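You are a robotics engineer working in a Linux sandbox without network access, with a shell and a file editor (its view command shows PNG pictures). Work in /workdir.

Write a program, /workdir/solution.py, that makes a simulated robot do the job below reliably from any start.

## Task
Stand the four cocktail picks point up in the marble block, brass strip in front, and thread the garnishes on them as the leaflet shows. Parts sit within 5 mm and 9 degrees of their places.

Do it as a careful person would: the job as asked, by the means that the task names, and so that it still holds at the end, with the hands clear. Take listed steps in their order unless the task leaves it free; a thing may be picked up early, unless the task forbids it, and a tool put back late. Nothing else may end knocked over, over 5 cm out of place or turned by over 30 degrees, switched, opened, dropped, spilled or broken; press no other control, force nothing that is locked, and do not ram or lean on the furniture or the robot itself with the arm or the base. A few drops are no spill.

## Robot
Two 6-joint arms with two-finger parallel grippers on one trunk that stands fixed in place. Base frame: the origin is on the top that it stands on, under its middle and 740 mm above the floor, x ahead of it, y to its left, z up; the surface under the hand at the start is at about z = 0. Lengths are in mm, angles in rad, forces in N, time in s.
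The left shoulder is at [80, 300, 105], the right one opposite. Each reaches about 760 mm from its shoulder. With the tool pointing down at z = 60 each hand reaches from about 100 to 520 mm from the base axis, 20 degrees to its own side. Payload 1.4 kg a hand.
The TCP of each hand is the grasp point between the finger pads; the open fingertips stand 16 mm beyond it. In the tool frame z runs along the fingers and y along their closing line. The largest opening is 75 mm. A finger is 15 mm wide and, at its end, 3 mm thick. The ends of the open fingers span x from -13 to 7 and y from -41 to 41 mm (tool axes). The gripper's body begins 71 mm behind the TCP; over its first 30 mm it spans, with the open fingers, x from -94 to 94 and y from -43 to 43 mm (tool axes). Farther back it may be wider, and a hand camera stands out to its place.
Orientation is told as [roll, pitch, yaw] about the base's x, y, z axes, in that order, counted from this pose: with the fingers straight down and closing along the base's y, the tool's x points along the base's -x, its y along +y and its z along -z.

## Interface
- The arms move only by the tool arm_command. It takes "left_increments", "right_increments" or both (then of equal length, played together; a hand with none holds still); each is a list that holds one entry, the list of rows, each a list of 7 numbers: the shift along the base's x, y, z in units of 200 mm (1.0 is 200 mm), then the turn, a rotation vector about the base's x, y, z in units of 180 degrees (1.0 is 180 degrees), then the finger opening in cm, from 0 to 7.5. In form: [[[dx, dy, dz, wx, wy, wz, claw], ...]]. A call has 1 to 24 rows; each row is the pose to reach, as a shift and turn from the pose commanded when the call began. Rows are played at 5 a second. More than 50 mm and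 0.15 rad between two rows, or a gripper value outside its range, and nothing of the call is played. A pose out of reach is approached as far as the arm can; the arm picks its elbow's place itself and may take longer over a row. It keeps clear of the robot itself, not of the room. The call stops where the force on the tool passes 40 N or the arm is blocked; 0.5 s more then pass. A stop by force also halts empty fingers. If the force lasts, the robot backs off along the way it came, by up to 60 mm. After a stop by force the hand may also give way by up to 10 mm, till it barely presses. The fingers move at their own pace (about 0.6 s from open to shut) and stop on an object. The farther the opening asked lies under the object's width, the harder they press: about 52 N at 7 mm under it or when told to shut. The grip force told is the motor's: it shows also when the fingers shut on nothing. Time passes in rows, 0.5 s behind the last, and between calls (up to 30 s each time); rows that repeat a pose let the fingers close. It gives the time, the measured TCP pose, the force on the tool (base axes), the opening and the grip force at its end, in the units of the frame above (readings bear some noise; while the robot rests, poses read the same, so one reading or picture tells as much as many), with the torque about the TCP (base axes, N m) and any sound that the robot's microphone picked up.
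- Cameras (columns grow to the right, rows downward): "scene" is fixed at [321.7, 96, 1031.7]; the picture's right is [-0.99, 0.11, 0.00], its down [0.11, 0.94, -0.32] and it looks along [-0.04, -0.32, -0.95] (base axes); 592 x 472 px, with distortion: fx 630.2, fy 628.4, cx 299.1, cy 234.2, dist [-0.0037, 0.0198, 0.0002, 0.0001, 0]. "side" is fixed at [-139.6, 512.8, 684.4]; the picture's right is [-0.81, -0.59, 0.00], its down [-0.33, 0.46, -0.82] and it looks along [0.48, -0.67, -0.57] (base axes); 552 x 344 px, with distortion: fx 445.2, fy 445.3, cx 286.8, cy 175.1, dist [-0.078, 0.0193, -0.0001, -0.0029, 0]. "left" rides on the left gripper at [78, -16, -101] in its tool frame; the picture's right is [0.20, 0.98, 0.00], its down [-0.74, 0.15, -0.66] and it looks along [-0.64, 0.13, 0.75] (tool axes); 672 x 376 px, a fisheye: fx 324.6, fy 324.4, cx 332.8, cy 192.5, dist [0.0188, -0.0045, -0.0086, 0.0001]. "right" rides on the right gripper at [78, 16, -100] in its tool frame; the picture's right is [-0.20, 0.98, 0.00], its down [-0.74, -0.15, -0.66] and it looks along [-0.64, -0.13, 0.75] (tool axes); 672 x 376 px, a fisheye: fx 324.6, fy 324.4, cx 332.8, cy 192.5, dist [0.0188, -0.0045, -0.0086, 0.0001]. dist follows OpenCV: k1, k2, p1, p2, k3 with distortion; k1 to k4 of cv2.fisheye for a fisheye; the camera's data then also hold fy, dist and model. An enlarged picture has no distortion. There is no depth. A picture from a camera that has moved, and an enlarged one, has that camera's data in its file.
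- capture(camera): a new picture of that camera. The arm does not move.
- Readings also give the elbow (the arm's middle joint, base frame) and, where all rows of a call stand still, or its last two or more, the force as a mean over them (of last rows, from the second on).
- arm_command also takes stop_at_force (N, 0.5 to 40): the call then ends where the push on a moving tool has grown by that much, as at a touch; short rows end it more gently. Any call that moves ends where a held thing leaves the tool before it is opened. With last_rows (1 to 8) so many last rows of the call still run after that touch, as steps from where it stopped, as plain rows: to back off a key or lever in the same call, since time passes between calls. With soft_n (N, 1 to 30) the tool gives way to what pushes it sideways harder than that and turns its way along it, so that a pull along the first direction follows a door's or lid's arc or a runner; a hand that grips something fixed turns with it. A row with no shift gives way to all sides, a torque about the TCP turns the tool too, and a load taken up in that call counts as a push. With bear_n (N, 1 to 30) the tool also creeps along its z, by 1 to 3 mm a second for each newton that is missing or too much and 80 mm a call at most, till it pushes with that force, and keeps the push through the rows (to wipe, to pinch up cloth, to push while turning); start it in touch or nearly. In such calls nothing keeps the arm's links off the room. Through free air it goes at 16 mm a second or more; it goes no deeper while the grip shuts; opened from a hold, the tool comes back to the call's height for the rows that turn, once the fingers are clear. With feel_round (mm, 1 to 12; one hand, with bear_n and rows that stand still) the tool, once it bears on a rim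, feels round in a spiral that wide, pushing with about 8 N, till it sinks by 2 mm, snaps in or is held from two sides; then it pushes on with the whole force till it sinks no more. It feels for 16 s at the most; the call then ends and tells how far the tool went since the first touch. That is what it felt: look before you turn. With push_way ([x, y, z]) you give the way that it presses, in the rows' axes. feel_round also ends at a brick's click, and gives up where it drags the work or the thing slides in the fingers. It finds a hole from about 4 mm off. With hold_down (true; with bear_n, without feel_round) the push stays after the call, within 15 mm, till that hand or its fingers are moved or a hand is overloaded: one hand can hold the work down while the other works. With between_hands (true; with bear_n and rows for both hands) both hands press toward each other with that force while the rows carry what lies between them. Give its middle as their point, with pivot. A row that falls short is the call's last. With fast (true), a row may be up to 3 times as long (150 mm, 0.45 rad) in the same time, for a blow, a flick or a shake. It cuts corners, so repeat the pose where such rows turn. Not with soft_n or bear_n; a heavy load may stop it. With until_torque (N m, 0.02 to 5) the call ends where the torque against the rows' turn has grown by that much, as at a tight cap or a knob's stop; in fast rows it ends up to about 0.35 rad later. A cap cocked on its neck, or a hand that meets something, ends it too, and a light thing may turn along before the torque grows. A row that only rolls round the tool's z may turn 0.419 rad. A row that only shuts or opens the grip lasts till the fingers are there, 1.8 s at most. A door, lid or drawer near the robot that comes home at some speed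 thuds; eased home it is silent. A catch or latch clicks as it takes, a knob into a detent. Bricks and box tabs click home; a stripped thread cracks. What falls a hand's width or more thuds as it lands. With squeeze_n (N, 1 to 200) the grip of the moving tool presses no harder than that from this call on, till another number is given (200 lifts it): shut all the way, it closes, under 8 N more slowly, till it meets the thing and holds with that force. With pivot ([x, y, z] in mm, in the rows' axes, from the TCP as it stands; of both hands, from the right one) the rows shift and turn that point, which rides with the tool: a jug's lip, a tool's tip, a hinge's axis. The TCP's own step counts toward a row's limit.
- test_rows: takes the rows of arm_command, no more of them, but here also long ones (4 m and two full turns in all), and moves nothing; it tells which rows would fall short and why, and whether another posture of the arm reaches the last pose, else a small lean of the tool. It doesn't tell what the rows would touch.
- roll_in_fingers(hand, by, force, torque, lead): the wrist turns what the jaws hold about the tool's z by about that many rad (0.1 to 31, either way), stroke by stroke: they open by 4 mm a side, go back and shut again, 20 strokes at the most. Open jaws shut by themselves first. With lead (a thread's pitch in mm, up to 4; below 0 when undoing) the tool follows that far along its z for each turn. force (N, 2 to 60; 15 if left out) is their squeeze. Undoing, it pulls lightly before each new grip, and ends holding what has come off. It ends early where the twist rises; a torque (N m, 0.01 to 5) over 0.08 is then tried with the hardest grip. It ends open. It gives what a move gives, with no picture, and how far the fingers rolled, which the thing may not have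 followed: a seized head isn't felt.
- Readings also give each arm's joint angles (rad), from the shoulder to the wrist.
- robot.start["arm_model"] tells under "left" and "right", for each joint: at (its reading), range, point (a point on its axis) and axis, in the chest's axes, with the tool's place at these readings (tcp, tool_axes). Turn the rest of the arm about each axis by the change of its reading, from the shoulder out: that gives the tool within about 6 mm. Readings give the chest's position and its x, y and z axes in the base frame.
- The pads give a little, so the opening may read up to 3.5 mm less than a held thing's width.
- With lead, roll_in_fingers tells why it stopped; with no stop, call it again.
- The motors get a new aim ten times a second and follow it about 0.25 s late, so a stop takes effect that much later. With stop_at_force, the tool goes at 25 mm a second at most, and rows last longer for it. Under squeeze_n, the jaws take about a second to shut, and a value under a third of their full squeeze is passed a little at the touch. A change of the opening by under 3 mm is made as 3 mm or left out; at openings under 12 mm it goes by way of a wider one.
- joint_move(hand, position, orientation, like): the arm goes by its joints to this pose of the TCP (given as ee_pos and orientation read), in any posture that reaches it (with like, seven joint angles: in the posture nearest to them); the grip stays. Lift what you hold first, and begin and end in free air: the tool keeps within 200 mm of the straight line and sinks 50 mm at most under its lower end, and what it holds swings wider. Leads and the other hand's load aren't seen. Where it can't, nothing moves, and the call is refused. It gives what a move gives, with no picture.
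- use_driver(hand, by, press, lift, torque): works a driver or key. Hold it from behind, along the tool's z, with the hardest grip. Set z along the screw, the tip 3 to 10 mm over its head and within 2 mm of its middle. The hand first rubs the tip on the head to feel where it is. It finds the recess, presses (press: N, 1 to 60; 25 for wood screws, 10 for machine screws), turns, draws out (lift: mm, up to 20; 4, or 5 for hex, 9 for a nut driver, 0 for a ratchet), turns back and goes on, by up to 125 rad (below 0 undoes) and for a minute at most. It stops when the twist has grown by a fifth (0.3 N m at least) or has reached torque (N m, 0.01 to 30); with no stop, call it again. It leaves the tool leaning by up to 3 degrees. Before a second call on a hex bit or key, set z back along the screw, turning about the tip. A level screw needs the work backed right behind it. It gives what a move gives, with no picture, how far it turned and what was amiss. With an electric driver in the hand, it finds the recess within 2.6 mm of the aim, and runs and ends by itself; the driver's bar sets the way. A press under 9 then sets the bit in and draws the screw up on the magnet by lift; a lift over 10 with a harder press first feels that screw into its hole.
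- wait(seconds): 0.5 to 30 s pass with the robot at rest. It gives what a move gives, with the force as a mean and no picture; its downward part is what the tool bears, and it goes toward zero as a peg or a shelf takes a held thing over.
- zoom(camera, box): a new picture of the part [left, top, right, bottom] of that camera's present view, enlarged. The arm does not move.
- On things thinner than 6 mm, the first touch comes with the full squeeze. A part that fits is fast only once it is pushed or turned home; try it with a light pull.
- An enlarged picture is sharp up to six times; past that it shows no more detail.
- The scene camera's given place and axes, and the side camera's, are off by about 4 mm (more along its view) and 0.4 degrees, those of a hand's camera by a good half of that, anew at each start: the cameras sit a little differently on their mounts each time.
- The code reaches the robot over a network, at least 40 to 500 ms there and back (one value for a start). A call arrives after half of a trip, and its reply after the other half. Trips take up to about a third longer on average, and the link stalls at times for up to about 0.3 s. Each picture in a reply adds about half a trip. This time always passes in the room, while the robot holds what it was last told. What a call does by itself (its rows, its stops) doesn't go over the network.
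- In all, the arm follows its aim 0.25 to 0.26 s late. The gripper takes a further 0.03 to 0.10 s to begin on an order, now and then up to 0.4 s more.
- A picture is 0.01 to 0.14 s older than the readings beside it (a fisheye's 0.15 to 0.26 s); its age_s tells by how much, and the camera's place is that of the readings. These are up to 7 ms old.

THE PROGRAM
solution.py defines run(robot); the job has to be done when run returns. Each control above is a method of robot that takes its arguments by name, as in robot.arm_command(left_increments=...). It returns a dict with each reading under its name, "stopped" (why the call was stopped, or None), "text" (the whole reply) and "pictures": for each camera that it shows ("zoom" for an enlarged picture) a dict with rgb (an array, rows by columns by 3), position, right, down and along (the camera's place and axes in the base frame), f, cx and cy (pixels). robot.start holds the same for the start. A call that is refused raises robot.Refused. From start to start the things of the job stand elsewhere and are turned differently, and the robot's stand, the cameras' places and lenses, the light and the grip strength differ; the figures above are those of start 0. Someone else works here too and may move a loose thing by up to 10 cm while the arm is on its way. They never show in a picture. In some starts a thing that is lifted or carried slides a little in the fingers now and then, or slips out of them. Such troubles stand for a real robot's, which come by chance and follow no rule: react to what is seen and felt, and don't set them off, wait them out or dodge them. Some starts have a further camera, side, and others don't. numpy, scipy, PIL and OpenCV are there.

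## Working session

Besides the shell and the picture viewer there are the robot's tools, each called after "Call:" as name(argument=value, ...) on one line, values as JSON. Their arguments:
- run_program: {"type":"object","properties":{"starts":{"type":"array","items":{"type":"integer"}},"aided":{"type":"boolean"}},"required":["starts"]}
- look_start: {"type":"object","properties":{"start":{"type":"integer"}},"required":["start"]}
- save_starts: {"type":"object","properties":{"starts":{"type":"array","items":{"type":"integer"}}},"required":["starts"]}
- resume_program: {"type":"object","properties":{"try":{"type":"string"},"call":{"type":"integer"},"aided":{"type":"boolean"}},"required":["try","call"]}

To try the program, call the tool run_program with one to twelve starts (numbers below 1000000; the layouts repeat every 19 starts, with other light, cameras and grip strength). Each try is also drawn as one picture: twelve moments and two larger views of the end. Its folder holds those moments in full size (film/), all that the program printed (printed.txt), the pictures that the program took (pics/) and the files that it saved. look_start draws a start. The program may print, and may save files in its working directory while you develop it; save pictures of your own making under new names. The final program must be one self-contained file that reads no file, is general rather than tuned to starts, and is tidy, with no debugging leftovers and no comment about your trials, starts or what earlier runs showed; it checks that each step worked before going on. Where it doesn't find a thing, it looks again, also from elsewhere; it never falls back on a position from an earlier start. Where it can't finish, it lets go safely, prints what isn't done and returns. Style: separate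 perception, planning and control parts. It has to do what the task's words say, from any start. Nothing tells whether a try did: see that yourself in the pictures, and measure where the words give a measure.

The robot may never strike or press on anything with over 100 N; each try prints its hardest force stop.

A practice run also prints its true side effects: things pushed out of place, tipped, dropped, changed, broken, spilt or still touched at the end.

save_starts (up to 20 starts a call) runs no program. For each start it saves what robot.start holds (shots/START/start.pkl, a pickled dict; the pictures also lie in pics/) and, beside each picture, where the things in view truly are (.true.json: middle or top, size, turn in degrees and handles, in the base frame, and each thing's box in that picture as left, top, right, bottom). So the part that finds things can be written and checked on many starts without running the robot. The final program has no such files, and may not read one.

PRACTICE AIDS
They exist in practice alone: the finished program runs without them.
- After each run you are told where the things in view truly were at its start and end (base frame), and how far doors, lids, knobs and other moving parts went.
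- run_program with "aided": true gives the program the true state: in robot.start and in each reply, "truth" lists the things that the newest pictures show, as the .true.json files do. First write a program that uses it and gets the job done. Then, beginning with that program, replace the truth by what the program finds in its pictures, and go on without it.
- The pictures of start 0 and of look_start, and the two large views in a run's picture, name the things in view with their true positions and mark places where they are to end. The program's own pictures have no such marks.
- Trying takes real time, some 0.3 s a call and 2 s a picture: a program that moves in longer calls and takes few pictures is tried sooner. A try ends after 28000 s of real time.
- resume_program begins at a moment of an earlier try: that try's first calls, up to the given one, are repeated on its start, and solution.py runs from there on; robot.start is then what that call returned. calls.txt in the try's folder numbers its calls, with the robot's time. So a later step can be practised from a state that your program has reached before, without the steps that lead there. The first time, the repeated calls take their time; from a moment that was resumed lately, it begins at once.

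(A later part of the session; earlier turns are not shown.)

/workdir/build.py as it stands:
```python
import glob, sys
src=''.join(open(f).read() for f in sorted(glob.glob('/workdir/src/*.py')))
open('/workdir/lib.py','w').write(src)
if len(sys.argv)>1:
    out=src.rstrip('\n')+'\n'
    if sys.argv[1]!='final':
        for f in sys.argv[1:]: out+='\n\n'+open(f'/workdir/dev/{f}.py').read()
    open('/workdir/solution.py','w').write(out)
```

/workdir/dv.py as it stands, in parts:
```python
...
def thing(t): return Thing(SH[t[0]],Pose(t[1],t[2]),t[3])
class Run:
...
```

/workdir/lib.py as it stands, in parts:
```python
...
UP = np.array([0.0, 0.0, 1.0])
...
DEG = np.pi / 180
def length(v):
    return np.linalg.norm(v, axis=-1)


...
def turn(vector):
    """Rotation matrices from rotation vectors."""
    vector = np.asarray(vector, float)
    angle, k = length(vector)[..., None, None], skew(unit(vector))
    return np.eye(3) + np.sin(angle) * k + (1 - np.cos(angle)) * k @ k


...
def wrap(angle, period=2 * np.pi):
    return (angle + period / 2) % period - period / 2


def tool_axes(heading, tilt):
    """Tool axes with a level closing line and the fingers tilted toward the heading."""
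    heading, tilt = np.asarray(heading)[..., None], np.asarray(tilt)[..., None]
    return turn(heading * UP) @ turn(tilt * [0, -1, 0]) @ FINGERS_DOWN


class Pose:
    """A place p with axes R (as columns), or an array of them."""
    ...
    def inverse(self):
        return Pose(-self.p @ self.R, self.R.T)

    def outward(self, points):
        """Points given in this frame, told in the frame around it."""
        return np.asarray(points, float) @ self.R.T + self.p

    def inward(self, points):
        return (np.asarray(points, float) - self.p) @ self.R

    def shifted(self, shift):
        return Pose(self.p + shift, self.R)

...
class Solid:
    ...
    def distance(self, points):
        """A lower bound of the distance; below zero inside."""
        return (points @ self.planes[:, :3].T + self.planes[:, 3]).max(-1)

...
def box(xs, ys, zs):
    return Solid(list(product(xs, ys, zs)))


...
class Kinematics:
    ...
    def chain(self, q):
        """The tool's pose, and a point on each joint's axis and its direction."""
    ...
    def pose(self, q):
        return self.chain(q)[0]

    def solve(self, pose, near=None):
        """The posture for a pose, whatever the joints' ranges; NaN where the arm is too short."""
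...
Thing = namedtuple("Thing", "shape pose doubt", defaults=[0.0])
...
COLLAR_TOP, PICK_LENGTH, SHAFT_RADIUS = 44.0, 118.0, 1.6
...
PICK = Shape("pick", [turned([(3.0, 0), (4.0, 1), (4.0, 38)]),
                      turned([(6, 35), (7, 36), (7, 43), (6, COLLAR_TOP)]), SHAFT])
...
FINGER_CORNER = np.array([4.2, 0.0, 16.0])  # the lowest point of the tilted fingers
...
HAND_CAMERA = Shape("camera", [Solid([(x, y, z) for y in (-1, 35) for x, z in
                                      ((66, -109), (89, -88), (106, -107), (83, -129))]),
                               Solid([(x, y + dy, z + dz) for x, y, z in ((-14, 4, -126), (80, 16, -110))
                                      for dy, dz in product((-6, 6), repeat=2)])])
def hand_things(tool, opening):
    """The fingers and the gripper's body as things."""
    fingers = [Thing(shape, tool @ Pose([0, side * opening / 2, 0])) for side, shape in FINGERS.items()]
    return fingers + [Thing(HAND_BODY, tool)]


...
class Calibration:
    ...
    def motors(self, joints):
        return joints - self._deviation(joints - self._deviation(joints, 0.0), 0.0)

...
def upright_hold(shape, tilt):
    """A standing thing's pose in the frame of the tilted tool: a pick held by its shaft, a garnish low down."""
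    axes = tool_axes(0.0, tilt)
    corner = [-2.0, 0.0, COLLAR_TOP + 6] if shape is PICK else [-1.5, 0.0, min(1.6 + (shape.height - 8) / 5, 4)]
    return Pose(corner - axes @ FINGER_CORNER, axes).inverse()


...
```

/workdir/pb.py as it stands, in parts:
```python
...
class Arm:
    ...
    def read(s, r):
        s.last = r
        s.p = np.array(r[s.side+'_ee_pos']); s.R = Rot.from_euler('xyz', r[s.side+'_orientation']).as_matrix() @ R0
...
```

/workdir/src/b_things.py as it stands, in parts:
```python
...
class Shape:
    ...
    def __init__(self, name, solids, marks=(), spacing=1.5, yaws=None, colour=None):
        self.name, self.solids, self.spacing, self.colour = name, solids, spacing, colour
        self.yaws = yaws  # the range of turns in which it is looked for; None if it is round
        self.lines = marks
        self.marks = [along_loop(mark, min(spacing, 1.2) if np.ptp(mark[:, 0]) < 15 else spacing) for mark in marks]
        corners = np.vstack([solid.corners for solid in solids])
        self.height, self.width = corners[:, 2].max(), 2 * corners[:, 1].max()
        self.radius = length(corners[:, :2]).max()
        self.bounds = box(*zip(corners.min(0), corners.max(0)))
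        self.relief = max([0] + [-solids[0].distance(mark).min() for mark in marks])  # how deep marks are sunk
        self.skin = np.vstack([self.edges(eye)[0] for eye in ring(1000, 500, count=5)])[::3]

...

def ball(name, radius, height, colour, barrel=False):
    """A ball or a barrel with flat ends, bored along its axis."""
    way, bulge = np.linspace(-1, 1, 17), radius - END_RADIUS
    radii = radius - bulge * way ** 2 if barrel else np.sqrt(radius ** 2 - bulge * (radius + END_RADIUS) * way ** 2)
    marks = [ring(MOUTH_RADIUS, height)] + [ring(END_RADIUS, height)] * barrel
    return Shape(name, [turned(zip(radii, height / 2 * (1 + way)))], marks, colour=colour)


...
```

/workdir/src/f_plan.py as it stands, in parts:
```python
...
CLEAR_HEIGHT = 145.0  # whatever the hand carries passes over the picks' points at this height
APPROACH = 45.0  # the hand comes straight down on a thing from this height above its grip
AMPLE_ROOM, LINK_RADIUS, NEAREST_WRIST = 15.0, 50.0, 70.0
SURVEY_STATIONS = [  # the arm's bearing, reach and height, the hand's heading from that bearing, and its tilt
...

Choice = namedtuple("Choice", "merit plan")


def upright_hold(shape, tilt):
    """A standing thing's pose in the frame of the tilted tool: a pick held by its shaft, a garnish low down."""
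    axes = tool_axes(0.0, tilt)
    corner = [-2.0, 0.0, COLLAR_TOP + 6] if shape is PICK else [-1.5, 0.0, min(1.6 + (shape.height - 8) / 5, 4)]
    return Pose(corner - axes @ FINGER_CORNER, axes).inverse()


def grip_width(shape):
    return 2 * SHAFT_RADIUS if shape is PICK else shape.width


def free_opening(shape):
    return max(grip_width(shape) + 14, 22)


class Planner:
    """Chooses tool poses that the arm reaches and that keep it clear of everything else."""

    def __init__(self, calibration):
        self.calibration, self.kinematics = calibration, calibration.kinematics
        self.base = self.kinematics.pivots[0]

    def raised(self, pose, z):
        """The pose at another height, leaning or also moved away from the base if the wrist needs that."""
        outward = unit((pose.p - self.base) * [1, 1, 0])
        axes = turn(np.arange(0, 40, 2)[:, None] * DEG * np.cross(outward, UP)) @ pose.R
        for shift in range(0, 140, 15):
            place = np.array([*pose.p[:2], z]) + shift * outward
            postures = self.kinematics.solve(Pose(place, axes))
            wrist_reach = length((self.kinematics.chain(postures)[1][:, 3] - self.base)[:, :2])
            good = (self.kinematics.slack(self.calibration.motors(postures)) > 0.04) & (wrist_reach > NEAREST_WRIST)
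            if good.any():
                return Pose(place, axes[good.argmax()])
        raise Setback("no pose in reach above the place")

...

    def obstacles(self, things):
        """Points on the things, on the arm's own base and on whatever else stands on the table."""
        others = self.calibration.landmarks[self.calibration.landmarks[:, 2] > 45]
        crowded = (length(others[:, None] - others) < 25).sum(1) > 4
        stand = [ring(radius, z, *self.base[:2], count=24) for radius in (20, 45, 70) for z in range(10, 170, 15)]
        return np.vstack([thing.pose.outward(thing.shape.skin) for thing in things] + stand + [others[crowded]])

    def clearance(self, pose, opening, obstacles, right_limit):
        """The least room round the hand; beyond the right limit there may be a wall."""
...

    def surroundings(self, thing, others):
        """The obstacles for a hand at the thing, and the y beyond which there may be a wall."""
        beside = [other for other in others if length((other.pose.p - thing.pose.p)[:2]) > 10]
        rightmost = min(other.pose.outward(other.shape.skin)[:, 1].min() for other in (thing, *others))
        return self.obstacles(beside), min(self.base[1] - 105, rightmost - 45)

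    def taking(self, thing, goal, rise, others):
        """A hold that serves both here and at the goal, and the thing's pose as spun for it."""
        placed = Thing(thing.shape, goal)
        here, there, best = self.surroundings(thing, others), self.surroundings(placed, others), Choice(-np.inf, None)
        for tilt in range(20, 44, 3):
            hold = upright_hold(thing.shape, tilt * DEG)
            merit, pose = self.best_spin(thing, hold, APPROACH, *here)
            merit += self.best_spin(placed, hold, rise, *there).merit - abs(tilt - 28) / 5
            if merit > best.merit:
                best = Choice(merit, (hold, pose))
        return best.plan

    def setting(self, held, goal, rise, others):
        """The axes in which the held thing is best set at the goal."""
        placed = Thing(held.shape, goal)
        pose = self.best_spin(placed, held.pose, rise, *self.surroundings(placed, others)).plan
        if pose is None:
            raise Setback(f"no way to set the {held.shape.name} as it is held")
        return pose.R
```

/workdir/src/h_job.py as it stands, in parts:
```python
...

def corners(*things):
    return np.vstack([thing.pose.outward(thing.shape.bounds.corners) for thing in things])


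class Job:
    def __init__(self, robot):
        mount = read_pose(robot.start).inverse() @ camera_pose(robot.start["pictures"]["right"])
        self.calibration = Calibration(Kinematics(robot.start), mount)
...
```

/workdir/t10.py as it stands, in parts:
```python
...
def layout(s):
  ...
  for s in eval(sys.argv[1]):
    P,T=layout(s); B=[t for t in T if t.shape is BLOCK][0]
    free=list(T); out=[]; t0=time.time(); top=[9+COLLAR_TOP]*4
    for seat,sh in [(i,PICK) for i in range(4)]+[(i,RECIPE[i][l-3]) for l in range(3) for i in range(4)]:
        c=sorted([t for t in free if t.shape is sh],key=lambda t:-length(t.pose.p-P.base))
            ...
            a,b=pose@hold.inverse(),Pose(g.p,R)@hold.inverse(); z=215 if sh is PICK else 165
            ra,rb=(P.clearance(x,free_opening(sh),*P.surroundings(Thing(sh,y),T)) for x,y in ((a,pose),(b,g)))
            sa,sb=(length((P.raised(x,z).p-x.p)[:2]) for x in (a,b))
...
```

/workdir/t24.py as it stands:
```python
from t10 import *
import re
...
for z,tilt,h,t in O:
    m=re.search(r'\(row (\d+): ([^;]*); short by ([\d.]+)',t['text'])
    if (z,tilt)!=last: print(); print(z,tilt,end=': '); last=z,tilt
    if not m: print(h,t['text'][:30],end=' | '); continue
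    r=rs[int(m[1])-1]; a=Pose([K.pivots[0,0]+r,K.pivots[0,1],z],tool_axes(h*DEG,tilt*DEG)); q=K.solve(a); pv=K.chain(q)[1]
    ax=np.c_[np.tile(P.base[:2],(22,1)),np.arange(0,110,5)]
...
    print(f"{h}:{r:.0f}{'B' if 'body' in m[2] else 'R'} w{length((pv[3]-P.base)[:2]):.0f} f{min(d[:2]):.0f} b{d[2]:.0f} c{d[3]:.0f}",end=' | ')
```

Call:
run_program(starts=[18], aided=true)

```text
start 18: the program ran to its end; ended at 17 s after 154 calls; force stops 0; side effects: none; picture: runs/013_start18/film.png
truly, at the start (base frame, mm): marble pick block middle [450.0, -135.0, 17.0], turned -98.0 degrees; steel cocktail pick middle [167.0, -330.0, 64.0], turned -91.0 degrees; red cherry middle [250.0, -180.0, 14.0], turned -94.0 degrees; orange wheel middle [303.0, -231.0, 8.0], turned -94.0 degrees; red cherry middle [257.0, -70.0, 14.0], turned -94.0 degrees; steel cocktail pick middle [212.0, -330.0, 64.0], turned -91.0 degrees; candied ginger middle [238.0, -236.0, 11.0], turned -94.0 degrees; lime wheel middle [195.0, -121.0, 8.0], turned -94.0 degrees; red cherry middle [188.0, -233.0, 14.0], turned -94.0 degrees; steel cocktail pick middle [257.0, -331.0, 64.0], turned -91.0 degrees; green olive middle [203.0, -9.0, 16.0], turned -94.0 degrees; pearl onion middle [258.0, -125.0, 13.0], turned -94.0 degrees; green olive middle [313.0, -159.0, 16.0], turned -94.0 degrees; steel cocktail pick middle [302.0, -331.0, 64.0], turned -91.0 degrees; pineapple cube middle [252.0, -13.0, 13.0], turned -94.0 degrees; orange wheel middle [317.0, -26.0, 8.0], turned -94.0 degrees
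truly, at the end (base frame, mm): marble pick block middle [450.0, -135.0, 17.0], turned -98.0 degrees; steel cocktail pick middle [167.0, -330.0, 64.0], turned -91.0 degrees; red cherry middle [250.0, -180.0, 14.0], turned -94.0 degrees; orange wheel middle [303.0, -231.0, 8.0], turned -94.0 degrees; red cherry middle [257.0, -70.0, 14.0], turned -94.0 degrees; steel cocktail pick middle [212.0, -330.0, 64.0], turned -91.0 degrees; candied ginger middle [238.0, -236.0, 11.0], turned -94.0 degrees; lime wheel middle [195.0, -121.0, 8.0], turned -94.0 degrees; red cherry middle [188.0, -233.0, 14.0], turned -94.0 degrees; steel cocktail pick middle [257.0, -331.0, 64.0], turned -91.0 degrees; green olive middle [203.0, -9.0, 16.0], turned -94.0 degrees; pearl onion middle [258.0, -125.0, 13.0], turned -94.0 degrees; green olive middle [313.0, -159.0, 16.0], turned -94.0 degrees; steel cocktail pick middle [302.0, -331.0, 64.0], turned -91.0 degrees; pineapple cube middle [252.0, -13.0, 13.0], turned -94.0 degrees; orange wheel middle [317.0, -26.0, 8.0], turned -94.0 degrees
right hand would fall short: row 2, 3, 4, 5, 6, 7, 8, 9, 10, 11, 12, 13, 14, 15, 16, 17, 18, 19, 20, 21, 22, 23, 24 (row 2: the arm would meet the robot's body; short by 8.0 mm and 0.0 rad; no clear posture reaches the last pose from here) ['stopped', 'text', 'right hand would fall short', 'truth']
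```

```bash
cd /workdir && python3 t24.py | sed 's/every row is in reach/ok/g'
```

```text
20 17: -120:195R w210 f124 b125 c152 | -105:105B w114 f54 b57 c94 | -90:105B w107 f54 b61 c101 | -75:110B w104 f52 b62 c105 | -60:115B w102 f45 b56 c99 | -45:110B w91 f43 b42 c77 | -30:115B w91 f63 b62 c56 | -15:160B w133 f107 b115 c40 | 0:190B w162 f135 b149 c44 | 15:190B w163 f129 b143 c39 | 30:170B w146 f102 b108 c50 | 45:115B w95 f46 b45 c46 | 60:110B w97 f43 b51 c60 | 75:105B w99 f48 b57 c66 | 90:105B w107 f54 b61 c82 | 105:105B w114 f54 b57 c94 | 120:195R w210 f124 b125 c166 | 
20 23: -120:195R w226 f129 b125 c152 | -105:100B w123 f51 b53 c88 | -90:105B w115 f55 b61 c100 | -75:110B w105 f52 b62 c104 | -60:115B w95 f45 b56 c99 | -45:115B w82 f39 b37 c80 | -30:110B w66 f47 b46 c54 | -15:170B w119 f109 b110 c43 | 0:195B w142 f131 b138 c44 | 15:195B w144 f127 b132 c38 | 30:170B w125 f95 b94 c50 | 45:110B w77 f37 b34 c43 | 60:110B w91 f42 b51 c60 | 75:105B w101 f48 b57 c66 | 90:100B w110 f51 b56 c89 | 105:105B w128 f56 b57 c94 | 120:195R w226 f129 b125 c167 | 
20 29: -120:195R w244 f132 b125 c151 | -105:190R w223 f139 b140 c171 | -90:100B w124 f52 b56 c94 | -75:110B w112 f53 b62 c103 | -60:120B w99 f48 b60 c103 | -45:120B w77 f41 b41 c84 | -30:115B w54 f44 b38 c56 | -15:175B w100 f100 b99 c44 | 0:195B w117 f122 b121 c42 | 15:195B w120 f117 b116 c35 | 30:160B w96 f73 b72 c45 | 45:115B w73 f38 b37 c46 | 60:115B w95 f45 b56 c65 | 75:105B w109 f49 b57 c72 | 90:100B w124 f52 b56 c90 | 105:190R w223 f139 b140 c149 | 120:195R w244 f132 b125 c168 | 
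60 17: -120:195R w210 f132 b125 c154 | -105:95B w104 f55 b48 c87 | -90:100B w102 f63 b56 c97 | -75:105B w99 f62 b57 c100 | -60:105B w92 f50 b47 c90 | -45:105B w86 f49 b50 c73 | -30:95B w71 f54 b58 c46 | -15:140B w113 f101 b108 c35 | 0:180B w152 f142 b151 c47 | 15:180B w153 f136 b145 c44 | 30:155B w131 f100 b107 c42 | 45:105B w86 f49 b50 c39 | 60:105B w92 f50 b47 c57 | 75:105B w99 f62 b57 c79 | 90:100B w102 f63 b56 c89 | 105:95B w104 f55 b48 c87 | 120:195R w210 f132 b125 c167 | 
60 23: -120:195R w226 f132 b125 c154 | -105:95R w119 f55 b48 c91 | -90:95B w106 f58 b51 c92 | -75:105B w101 f62 b57 c100 | -60:110B w91 f52 b51 c94 | -45:105B w72 f44 b43 c73 | -30:100B w57 f55 b54 c49 | -15:155B w104 f103 b112 c39 | 0:195B w142 f143 b154 c44 | 15:190B w139 f132 b143 c34 | 30:165B w120 f97 b106 c47 | 45:110B w77 f47 b46 c43 | 60:110B w91 f52 b51 c60 | 75:105B w101 f62 b57 c82 | 90:95B w106 f58 b51 c85 | 105:95R w119 f55 b48 c91 | 120:195R w226 f132 b125 c167 | 
60 29: -120:195R w244 f132 b125 c154 | -105:190R w223 f147 b140 c174 | -90:95B w120 f58 b51 c91 | -75:105B w109 f62 b57 c100 | -60:110B w91 f51 b51 c94 | -45:110B w69 f39 b38 c77 | -30:110B w50 f55 b54 c54 | -15:170B w96 f105 b114 c43 | 0:195B w117 f128 b141 c42 | 15:195B w120 f122 b135 c35 | 30:175B w111 f98 b103 c52 | 45:115B w73 f42 b41 c46 | 60:110B w91 f51 b51 c60 | 75:105B w109 f62 b57 c85 | 90:95B w120 f58 b51 c85 | 105:190R w223 f147 b140 c157 | 120:195R w244 f132 b125 c168 | 
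100 17: -120:195R w210 f132 b125 c155 | -105:100R w109 f64 b74 c123 | -90:85R w87 f56 b66 c111 | -75:85B w79 f50 b60 c102 | -60:90B w77 f43 b53 c84 | -45:85B w66 f47 b49 c71 | -30:80B w56 f56 b57 c63 | -15 ok | 0:145B w117 f125 b129 c57 | 15:150B w123 f125 b129 c57 | 30:120B w96 f88 b90 c42 | 45:85B w66 f47 b49 c71 | 60:90B w77 f43 b53 c84 | 75:85B w79 f50 b60 c102 | 90:85R w87 f56 b66 c111 | 105:100R w109 f64 b74 c123 | 120:195R w210 f132 b125 c167 | 
100 23: -120:195R w226 f132 b125 c164 | -105:120R w142 f79 b79 c129 | -90:100R w110 f63 b66 c112 | -75:85B w83 f48 b58 c100 | -60:90B w73 f41 b49 c82 | -45:85B w54 f44 b45 c68 | -30:80B w38 f52 b54 c60 | -15:80B w29 f59 b61 c53 | 0:165B w112 f136 b142 c58 | 15:165B w114 f131 b137 c56 | 30:130B w86 f90 b94 c36 | 45:90B w59 f47 b49 c65 | 60:90B w73 f41 b49 c82 | 75:90B w87 f50 b57 c99 | 90:100R w110 f63 b66 c112 | 105:120R w142 f79 b79 c129 | 120:195R w226 f132 b125 c167 | 
100 29: -120:195R w244 f132 b125 c173 | -105:190R w223 f147 b140 c176 | -90:115R w136 f78 b71 c114 | -75:95R w101 f55 b55 c97 | -60:90B w77 f41 b45 c81 | -45:85B w51 f40 b42 c66 | -30:80B w26 f48 b50 c58 | -15:80B w9 f54 b57 c50 | 0:180B w102 f138 b147 c47 | 15:180B w105 f133 b142 c45 | 30:140B w77 f90 b96 c35 | 45:90B w54 f43 b45 c63 | 60:90B w77 f41 b45 c81 | 75:95R w101 f55 b55 c97 | 90:115R w136 f78 b71 c112 | 105:190R w223 f147 b140 c170 | 120:195R w244 f132 b125 c173 | 
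```

```bash
cd /workdir && cat > t25.py <<'E'
from t10 import *
import re
P,T=layout(18); K=P.kinematics; O=pickle.load(open('runs/013_start18/self.pkl','rb')); rs=np.linspace(195,80,24); last=None
for z,tilt,h,t in O:
    m=re.search(r'\(row (\d+): ([^;]*); short by ([\d.]+)',t['text'])
    if (z,tilt)!=last: print(); print(z,tilt,end=': '); last=z,tilt
    if not m or 'body' not in m[2]: continue
    r=rs[int(m[1])-1]; a=Pose([K.pivots[0,0]+r,K.pivots[0,1],z],tool_axes(h*DEG,tilt*DEG)); q=K.solve(a); pv=K.chain(q)[1]
    d=[min(s.distance(p.pose.inward(ax)).min() for p in (*hand_things(a,22),Thing(HAND_CAMERA,a)) for s in p.shape.solids) for ax in (np.c_[np.tile(P.base[:2],(14,1)),np.arange(0,70,5)],np.linspace(pv[1],pv[2],30))]
    print(f"{h}:{d[0]:.0f},{d[1]:.0f}",end=' ')
E
python3 t25.py
```

```text
20 17: -105:57,36 -90:61,36 -75:62,38 -60:56,38 -45:51,29 -30:56,46 -15:40,35 0:52,39 15:49,34 30:50,40 45:46,32 60:51,33 75:57,38 90:61,36 105:57,36 
20 23: -105:53,34 -90:61,37 -75:62,39 -60:56,37 -45:49,23 -30:54,32 -15:43,37 0:44,44 15:38,38 30:50,39 45:43,20 60:51,32 75:57,37 90:56,32 105:57,38 
20 29: -90:56,34 -75:62,39 -60:58,40 -45:44,23 -30:56,26 -15:44,38 0:42,42 15:35,36 30:45,32 45:41,19 60:55,36 75:57,38 90:56,34 
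60 17: -105:63,33 -90:63,36 -75:58,38 -60:51,29 -45:60,37 -30:52,39 -15:52,30 0:81,27 15:78,24 30:51,32 45:59,36 60:51,29 75:58,38 90:63,36 105:63,33 
60 23: -90:58,32 -75:57,37 -60:51,32 -45:57,33 -30:49,40 -15:52,33 0:71,28 15:66,22 30:49,36 45:52,36 60:51,32 75:57,37 90:58,32 
60 29: -90:58,33 -75:57,38 -60:51,31 -45:55,30 -30:54,40 -15:43,36 0:52,30 15:50,25 30:52,40 45:46,33 60:51,31 75:57,38 90:58,33 
100 17: -75:69,38 -60:64,35 -45:61,35 -30:69,40 0:82,27 15:82,25 30:76,24 45:61,35 60:64,35 75:69,38 
100 23: -75:68,37 -60:63,30 -45:62,35 -30:70,39 -15:69,27 0:86,28 15:80,26 30:72,26 45:65,38 60:63,30 75:73,38 
100 29: -60:59,29 -45:63,33 -30:70,39 -15:63,30 0:85,27 15:83,24 30:65,23 45:66,35 60:59,29 
```

```bash
cd /workdir && python3 - <<'E'
p='src/f_plan.py'; s=open(p).read()
a=s.index('    def obstacles'); b=s.index('    def taking(')
s=s[:a]+'''    def surroundings(self, thing, others):
        """Points on all that stands round the thing, and the y beyond which there may be a wall."""
        marks = self.calibration.landmarks[self.calibration.landmarks[:, 2] > 45]
        crowded = (length(marks[:, None] - marks) < 25).sum(1) > 4
        skins = [other.pose.outward(other.shape.skin) for other in others if length((other.pose.p - thing.pose.p)[:2]) > 10]
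        rightmost = np.vstack([thing.pose.outward(thing.shape.skin), *skins])[:, 1].min()
        return Surroundings(np.vstack([marks[crowded], *skins]), min(self.base[1] - 105, rightmost - 45))

    def room(self, posture, opening, surroundings):
        """The least room that the arm has, in this posture, to its surroundings and to the robot's own body."""
        tool, pivots, _ = self.kinematics.chain(posture)
        hand = corners(*hand_things(tool, opening), Thing(HAND_CAMERA, tool))
        room = min(AMPLE_ROOM, min(hand[:, 1].min(), pivots[2:, 1].min() - LINK_RADIUS) - surroundings.right_limit)
        room = hand_distance(tool, opening, surroundings.points, room)
        tool, pivots, _ = self.kinematics.chain(self.calibration.motors(posture))
        mast, column, upper_arm = (0 * UP, 450 * UP), (self.base * [1, 1, 0], self.base), pivots[1:3]
        body = np.vstack([np.linspace(*ends, 25) for ends in (mast, column, upper_arm)])
        return hand_distance(tool, opening, body, room + LINK_RADIUS) - LINK_RADIUS

    def best_spin(self, thing, hold, rise, surroundings):
        """Of the poses in which the thing looks the same, the best to have it in this hold, and its merit.

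        The hand has room and reach there and up to the rise above.
        """
        spins = np.arange(0, 360, 90 if thing.shape.yaws else 7.5)[:, None] * DEG * UP
        poses = thing.pose @ Pose(0 * spins, turn(spins))
        tools = (poses @ hold.inverse()).shifted([[0 * UP], [rise * UP]])
        postures = self.kinematics.solve(tools)
        slack = self.slack(postures).min(0)
        ease = 10 * np.minimum(slack, 0.15) - np.abs(wrap(tools.yaw - np.arctan2(*(thing.pose.p - self.base)[1::-1])))
        best = Choice(-np.inf, None)
        for index in np.argsort(-ease):
            if slack[index] > LEAST_SLACK and ease[index] > best.merit:
                room = min(self.room(posture, free_opening(thing.shape), surroundings) for posture in postures[:, index])
                merit = ease[index] + 3 * (1 - AMPLE_ROOM / max(room, 1))
                if room > 2 and merit > best.merit:
                    best = Choice(merit, Pose(poses.p[index], poses.R[index]))
        return best

'''+s[b:]
s=s.replace('''            postures = self.kinematics.solve(Pose(place, axes))
            wrist_reach = length((self.kinematics.chain(postures)[1][:, 3] - self.base)[:, :2])
            good = (self.kinematics.slack(self.calibration.motors(postures)) > 0.04) & (wrist_reach > NEAREST_WRIST)
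''','''            good = self.slack(self.kinematics.solve(Pose(place, axes))) > LEAST_SLACK
''').replace('''    def raised(''','''    def slack(self, postures):
        """How far the postures are from a joint's limit; none is left where the wrist is nearly over the base."""
        wrist_reach = length((self.kinematics.chain(postures)[1][..., 3, :] - self.base)[..., :2])
        return self.kinematics.slack(self.calibration.motors(postures)) * (wrist_reach > NEAREST_WRIST)

    def raised(''')
s=s.replace('*here)','here)').replace('*there)','there)').replace('*self.surroundings(','self.surroundings(')
s=s.replace('AMPLE_ROOM, LINK_RADIUS, NEAREST_WRIST = 15.0, 50.0, 70.0','AMPLE_ROOM, LINK_RADIUS, NEAREST_WRIST, LEAST_SLACK = 15.0, 45.0, 75.0, 0.04')
s=s.replace('Choice = namedtuple("Choice", "merit plan")\n','Choice = namedtuple("Choice", "merit plan")\nSurroundings = namedtuple("Surroundings", "points right_limit")\n')
s=s.replace('''class Planner:''','''def hand_distance(tool, opening, points, most):
    """How near the hand and its camera come to the points, if that is less than the most."""
    points = points[length(points - tool.outward([0, 0, -70])) < 160 + most]
    for part in (*hand_things(tool, opening), Thing(HAND_CAMERA, tool)):
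        near = part.pose.inward(points)
        near = near[part.shape.bounds.distance(near) < most]
        most = min(solid.distance(near).min(initial=most) for solid in part.shape.solids)
    return most


class Planner:''')
open(p,'w').write(s)
p='src/b_things.py'; s=open(p).read()
s=s.replace('''        corners = np.vstack([solid.corners for solid in solids])
        self.height, self.width = corners[:, 2].max(), 2 * corners[:, 1].max()
        self.radius = length(corners[:, :2]).max()
        self.bounds = box(*zip(corners.min(0), corners.max(0)))
''','''        self.corners = np.vstack([solid.corners for solid in solids])
        self.height, self.width = self.corners[:, 2].max(), 2 * self.corners[:, 1].max()
        self.radius = length(self.corners[:, :2]).max()
        self.bounds = box(*zip(self.corners.min(0), self.corners.max(0)))
''').replace('''

def ball(''','''

def corners(*things):
    return np.vstack([thing.pose.outward(thing.shape.corners) for thing in things])


def ball(''')
open(p,'w').write(s)
s=open('t10.py').read()
s=s.replace("P.clearance(x,free_opening(sh),*P.surroundings(Thing(sh,y),T))","P.room(P.kinematics.solve(x),free_opening(sh),P.surroundings(Thing(sh,y),T))")
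open('t10.py','w').write(s)
E
sed -i '/^def corners/,+3d' src/h_job.py
python3 build.py; export OMP_NUM_THREADS=1; (python3 t10.py 'range(0,10)' > /tmp/a.txt 2>&1 & python3 t10.py 'range(10,19)' > /tmp/b.txt 2>&1; wait); cat /tmp/a.txt /tmp/b.txt
```

```text
0 17 11 pic t29 h-46/7 r15/15 S15/0
1 17 12 che t29 h139/60 r15/15 S15/0
2 17 10 
3 17 10 
4 17 11 
5 17 10 
6 17 10 
7 17 11 pic t29 h-83/35 r11/15 S30/0 | pic FAIL[ 172. -319.    5.]cannot unpack non-iterable NoneType object | che t32 h149/57 r15/15 S45/0
8 17 11 pic t29 h-88/32 r12/15 S15/0 | pic t26 h-88/17 r9/15 S45/0 | che t29 h128/55 r10/15 S45/0
9 17 10 
10 17 10 
11 17 11 
12 17 11 che t29 h-69/21 r15/14 S30/0
13 17 11 che t29 h145/51 r15/15 S30/0
14 17 10 
15 17 10 
16 17 11 che t29 h97/19 r15/14 S15/0
17 17 10 
18 17 10 pic t29 h-83/22 r11/15 S30/0 | pic FAIL[ 167. -330.    5.]cannot unpack non-iterable NoneType object | che t29 h94/45 r15/15 S15/0
```

```bash
cd /workdir && cat > t23.py <<'E'
from t10 import *
P,T=layout(int(sys.argv[1])); th=min([t for t in T if t.shape is PICK],key=lambda t:t.pose.p[0]); T=[t for t in T if t.shape is not PICK]; S=P.surroundings(th,T); print(th.pose.p,S[1])
for tilt in (20,26,32):
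  for dz in (0,45):
    hold=upright_hold(PICK,tilt*DEG); out=[]
    for h in range(-120,46,15):
        a=(Pose(th.pose.p,turn(h*DEG*UP))@hold.inverse()).shifted(dz*UP); q=P.kinematics.solve(a); pv=P.kinematics.chain(q)[1]
        ax=np.linspace(*pv[1:3],25); d=[min(s.distance(p.pose.inward(ax)).min() for s in p.shape.solids) for p in (*hand_things(a,22),Thing(HAND_CAMERA,a))]
        out.append(f'{h}:{P.slack(q):.2f},{P.room(q,22,S):.0f},{np.round(d).astype(int)}')
    print(tilt,a.p[2].round(),' '.join(out))
E
python3 t23.py 18
```

```text
[ 167. -330.    5.] -405.1
20 71.0 -120:0.06,-1,[52 60 47 91] -105:0.15,1,[54 62 47 89] -90:0.21,-2,[50 58 43 88] -75:0.27,-12,[40 48 33 76] -60:0.32,-5,[41 41 40 61] -45:0.00,-3,[48 54 53 42] -30:0.00,-21,[56 56 60 24] -15:0.00,-48,[58 58 63 -3] 0:0.00,-46,[55 55 60 -1] 15:0.00,-21,[53 47 52 24] 30:0.32,-6,[40 40 39 41] 45:0.27,-24,[49 41 34 58]
20 116.0 -120:-0.07,-1,[ 64  71  66 110] -105:-0.02,1,[ 63  69  65 108] -90:0.05,7,[57 64 57 99] -75:0.11,1,[48 55 49 84] -60:0.17,-1,[56 57 57 67] -45:0.00,1,[68 68 68 51] -30:0.00,-14,[75 75 76 31] -15:0.00,-26,[78 78 78 19] 0:0.00,-30,[75 75 75 15] 15:0.00,-17,[67 67 67 28] 30:0.16,4,[55 55 56 52] 45:0.11,-24,[56 48 49 70]
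26 71.0 -120:-0.11,5,[54 62 50 92] -105:0.10,3,[55 63 48 90] -90:0.16,-2,[50 58 43 87] -75:0.23,-13,[38 47 32 75] -60:0.00,-9,[37 37 36 59] -45:0.00,-4,[47 47 46 41] -30:0.00,-20,[54 54 53 25] -15:0.00,-48,[55 55 54 -3] 0:0.00,-43,[53 53 52  2] 15:0.00,-20,[47 47 46 25] 30:0.00,-11,[35 35 34 41] 45:0.22,-30,[48 40 33 62]
26 116.0 -120:-0.13,8,[ 66  71  65 107] -105:-0.07,11,[ 63  69  65 106] -90:-0.00,11,[57 60 56 99] -75:0.07,1,[46 50 46 82] -60:0.00,8,[53 56 55 66] -45:0.00,6,[65 65 66 49] -30:0.00,-16,[71 71 72 29] -15:0.00,-30,[73 73 74 15] 0:0.00,-32,[71 71 72 13] 15:0.00,-14,[65 65 65 31] 30:0.00,-11,[54 52 53 52] 45:0.06,-30,[51 47 47 71]
32 71.0 -120:-0.26,6,[55 63 51 94] -105:-0.05,4,[56 64 49 90] -90:0.10,-1,[51 59 44 87] -75:0.17,-13,[37 47 32 75] -60:0.00,-16,[29 32 29 57] -45:0.00,-5,[41 41 40 40] -30:0.00,-19,[45 45 44 26] -15:0.00,-48,[46 46 45 -3] 0:0.00,-40,[45 45 44  5] 15:0.00,-17,[41 41 40 28] 30:0.00,-27,[31 29 28 45] 45:0.16,-40,[48 38 33 62]
32 116.0 -120:-0.26,15,[ 65  70  64 105] -105:-0.13,15,[ 62  68  63 105] -90:-0.07,10,[55 59 56 99] -75:0.00,-1,[44 47 46 80] -60:0.00,1,[48 51 46 63] -45:0.00,1,[62 62 64 46] -30:0.00,-16,[66 66 68 29] -15:0.00,-35,[67 67 69 10] 0:0.00,-35,[66 66 68 10] 15:0.00,-11,[62 61 63 34] 30:0.00,-27,[50 48 47 53] 45:-0.00,-40,[48 45 47 73]
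```

```bash
cd /workdir && python3 - <<'E'
p='src/f_plan.py'; s=open(p).read()
a=s.index('def upright_hold'); b=s.index('def grip_width')
s=s[:a]+'''def upright_holds(shape):
    """Poses of a standing thing in the tilted tool's frame: a pick held by its shaft, a garnish low down."""
    heights = (COLLAR_TOP + 6, COLLAR_TOP + 28) if shape is PICK else (min(shape.height / 5, 4),)
    for (rank, height), tilt in product(enumerate(heights), range(20, 44, 3)):
        axes = tool_axes(0.0, tilt * DEG)
        yield Choice(-rank - abs(tilt - 28) / 5, Pose([-1.5, 0, height] - axes @ FINGER_CORNER, axes).inverse())


'''+s[b:]
s=s.replace('''        for tilt in range(20, 44, 3):
            hold = upright_hold(thing.shape, tilt * DEG)
            merit, pose = self.best_spin(thing, hold, APPROACH, here)
            merit += self.best_spin(placed, hold, rise, there).merit - abs(tilt - 28) / 5
            if merit > best.merit:
                best = Choice(merit, (hold, pose))
''','''        for merit, hold in upright_holds(thing.shape):
            spin = self.best_spin(thing, hold, LIFT, here)
            merit += spin.merit + self.best_spin(placed, hold, rise, there).merit
            if merit > best.merit:
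                best = Choice(merit, (hold, spin.plan))
''')
s=s.replace("APPROACH = 45.0  # the hand comes straight down on a thing from this height above its grip","LIFT = 28.0  # a thing is lifted straight up by this much")
s=s.replace("room + LINK_RADIUS) - LINK_RADIUS","room + BODY_RADIUS) - BODY_RADIUS").replace("AMPLE_ROOM, LINK_RADIUS, NEAREST_WRIST, LEAST_SLACK = 15.0, 45.0, 75.0, 0.04","AMPLE_ROOM, LINK_RADIUS, BODY_RADIUS = 15.0, 50.0, 41.0\nNEAREST_WRIST, LEAST_SLACK = 70.0, 0.04")
open(p,'w').write(s)
s=open('t10.py').read()
s=s.replace("P,T=layout(s); B=","P,T=layout(s)\n    if len(sys.argv)>2: P.calibration.errors=Run(sys.argv[2]).C.errors\n    B=")
open('t10.py','w').write(s)
E
python3 build.py; export OMP_NUM_THREADS=1; (python3 t10.py '7,8,18,1' 011_start0 > /tmp/a.txt 2>&1 & python3 t10.py '7,8,18,1' 011_start13 > /tmp/b.txt 2>&1; wait); cat /tmp/a.txt /tmp/b.txt; python3 t10.py 7,18
```

```text
7 17 13 pic t29 h-76/35 r15/15 S15/0 | pic t26 h-53/27 r15/15 S45/0 | che t38 h134/12 r11/15 S45/0
8 17 14 pic t29 h-88/32 r12/15 S15/0 | pic t29 h-88/17 r14/15 S45/0 | che t35 h120/17 r15/15 S45/0
18 17 13 pic t29 h-76/22 r15/15 S15/0 | pic t26 h-61/7 r8/15 S45/0
1 17 13 che t32 h132/22 r15/15 S15/0
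7 17 13 pic t29 h-76/35 r15/15 S15/0 | pic t23 h-46/27 r10/15 S45/0 | che t32 h149/57 r15/15 S45/0
8 17 14 pic t29 h-88/32 r12/15 S15/0 | pic t29 h-95/17 r13/15 S60/0 | che t32 h135/17 r15/15 S60/0
18 17 13 pic t29 h-76/22 r15/15 S15/0 | pic t23 h-53/7 r4/15 S45/0 | che t29 h94/45 r15/15 S15/0
1 17 13 che t29 h139/60 r15/15 S15/0
7 17 13 pic t29 h-76/35 r15/15 S15/0 | pic t23 h-46/27 r12/15 S45/0 | che t32 h149/57 r15/15 S45/0
18 17 13 pic t29 h-76/22 r15/15 S15/0 | pic t23 h-98/7 r5/15 S75/0
```

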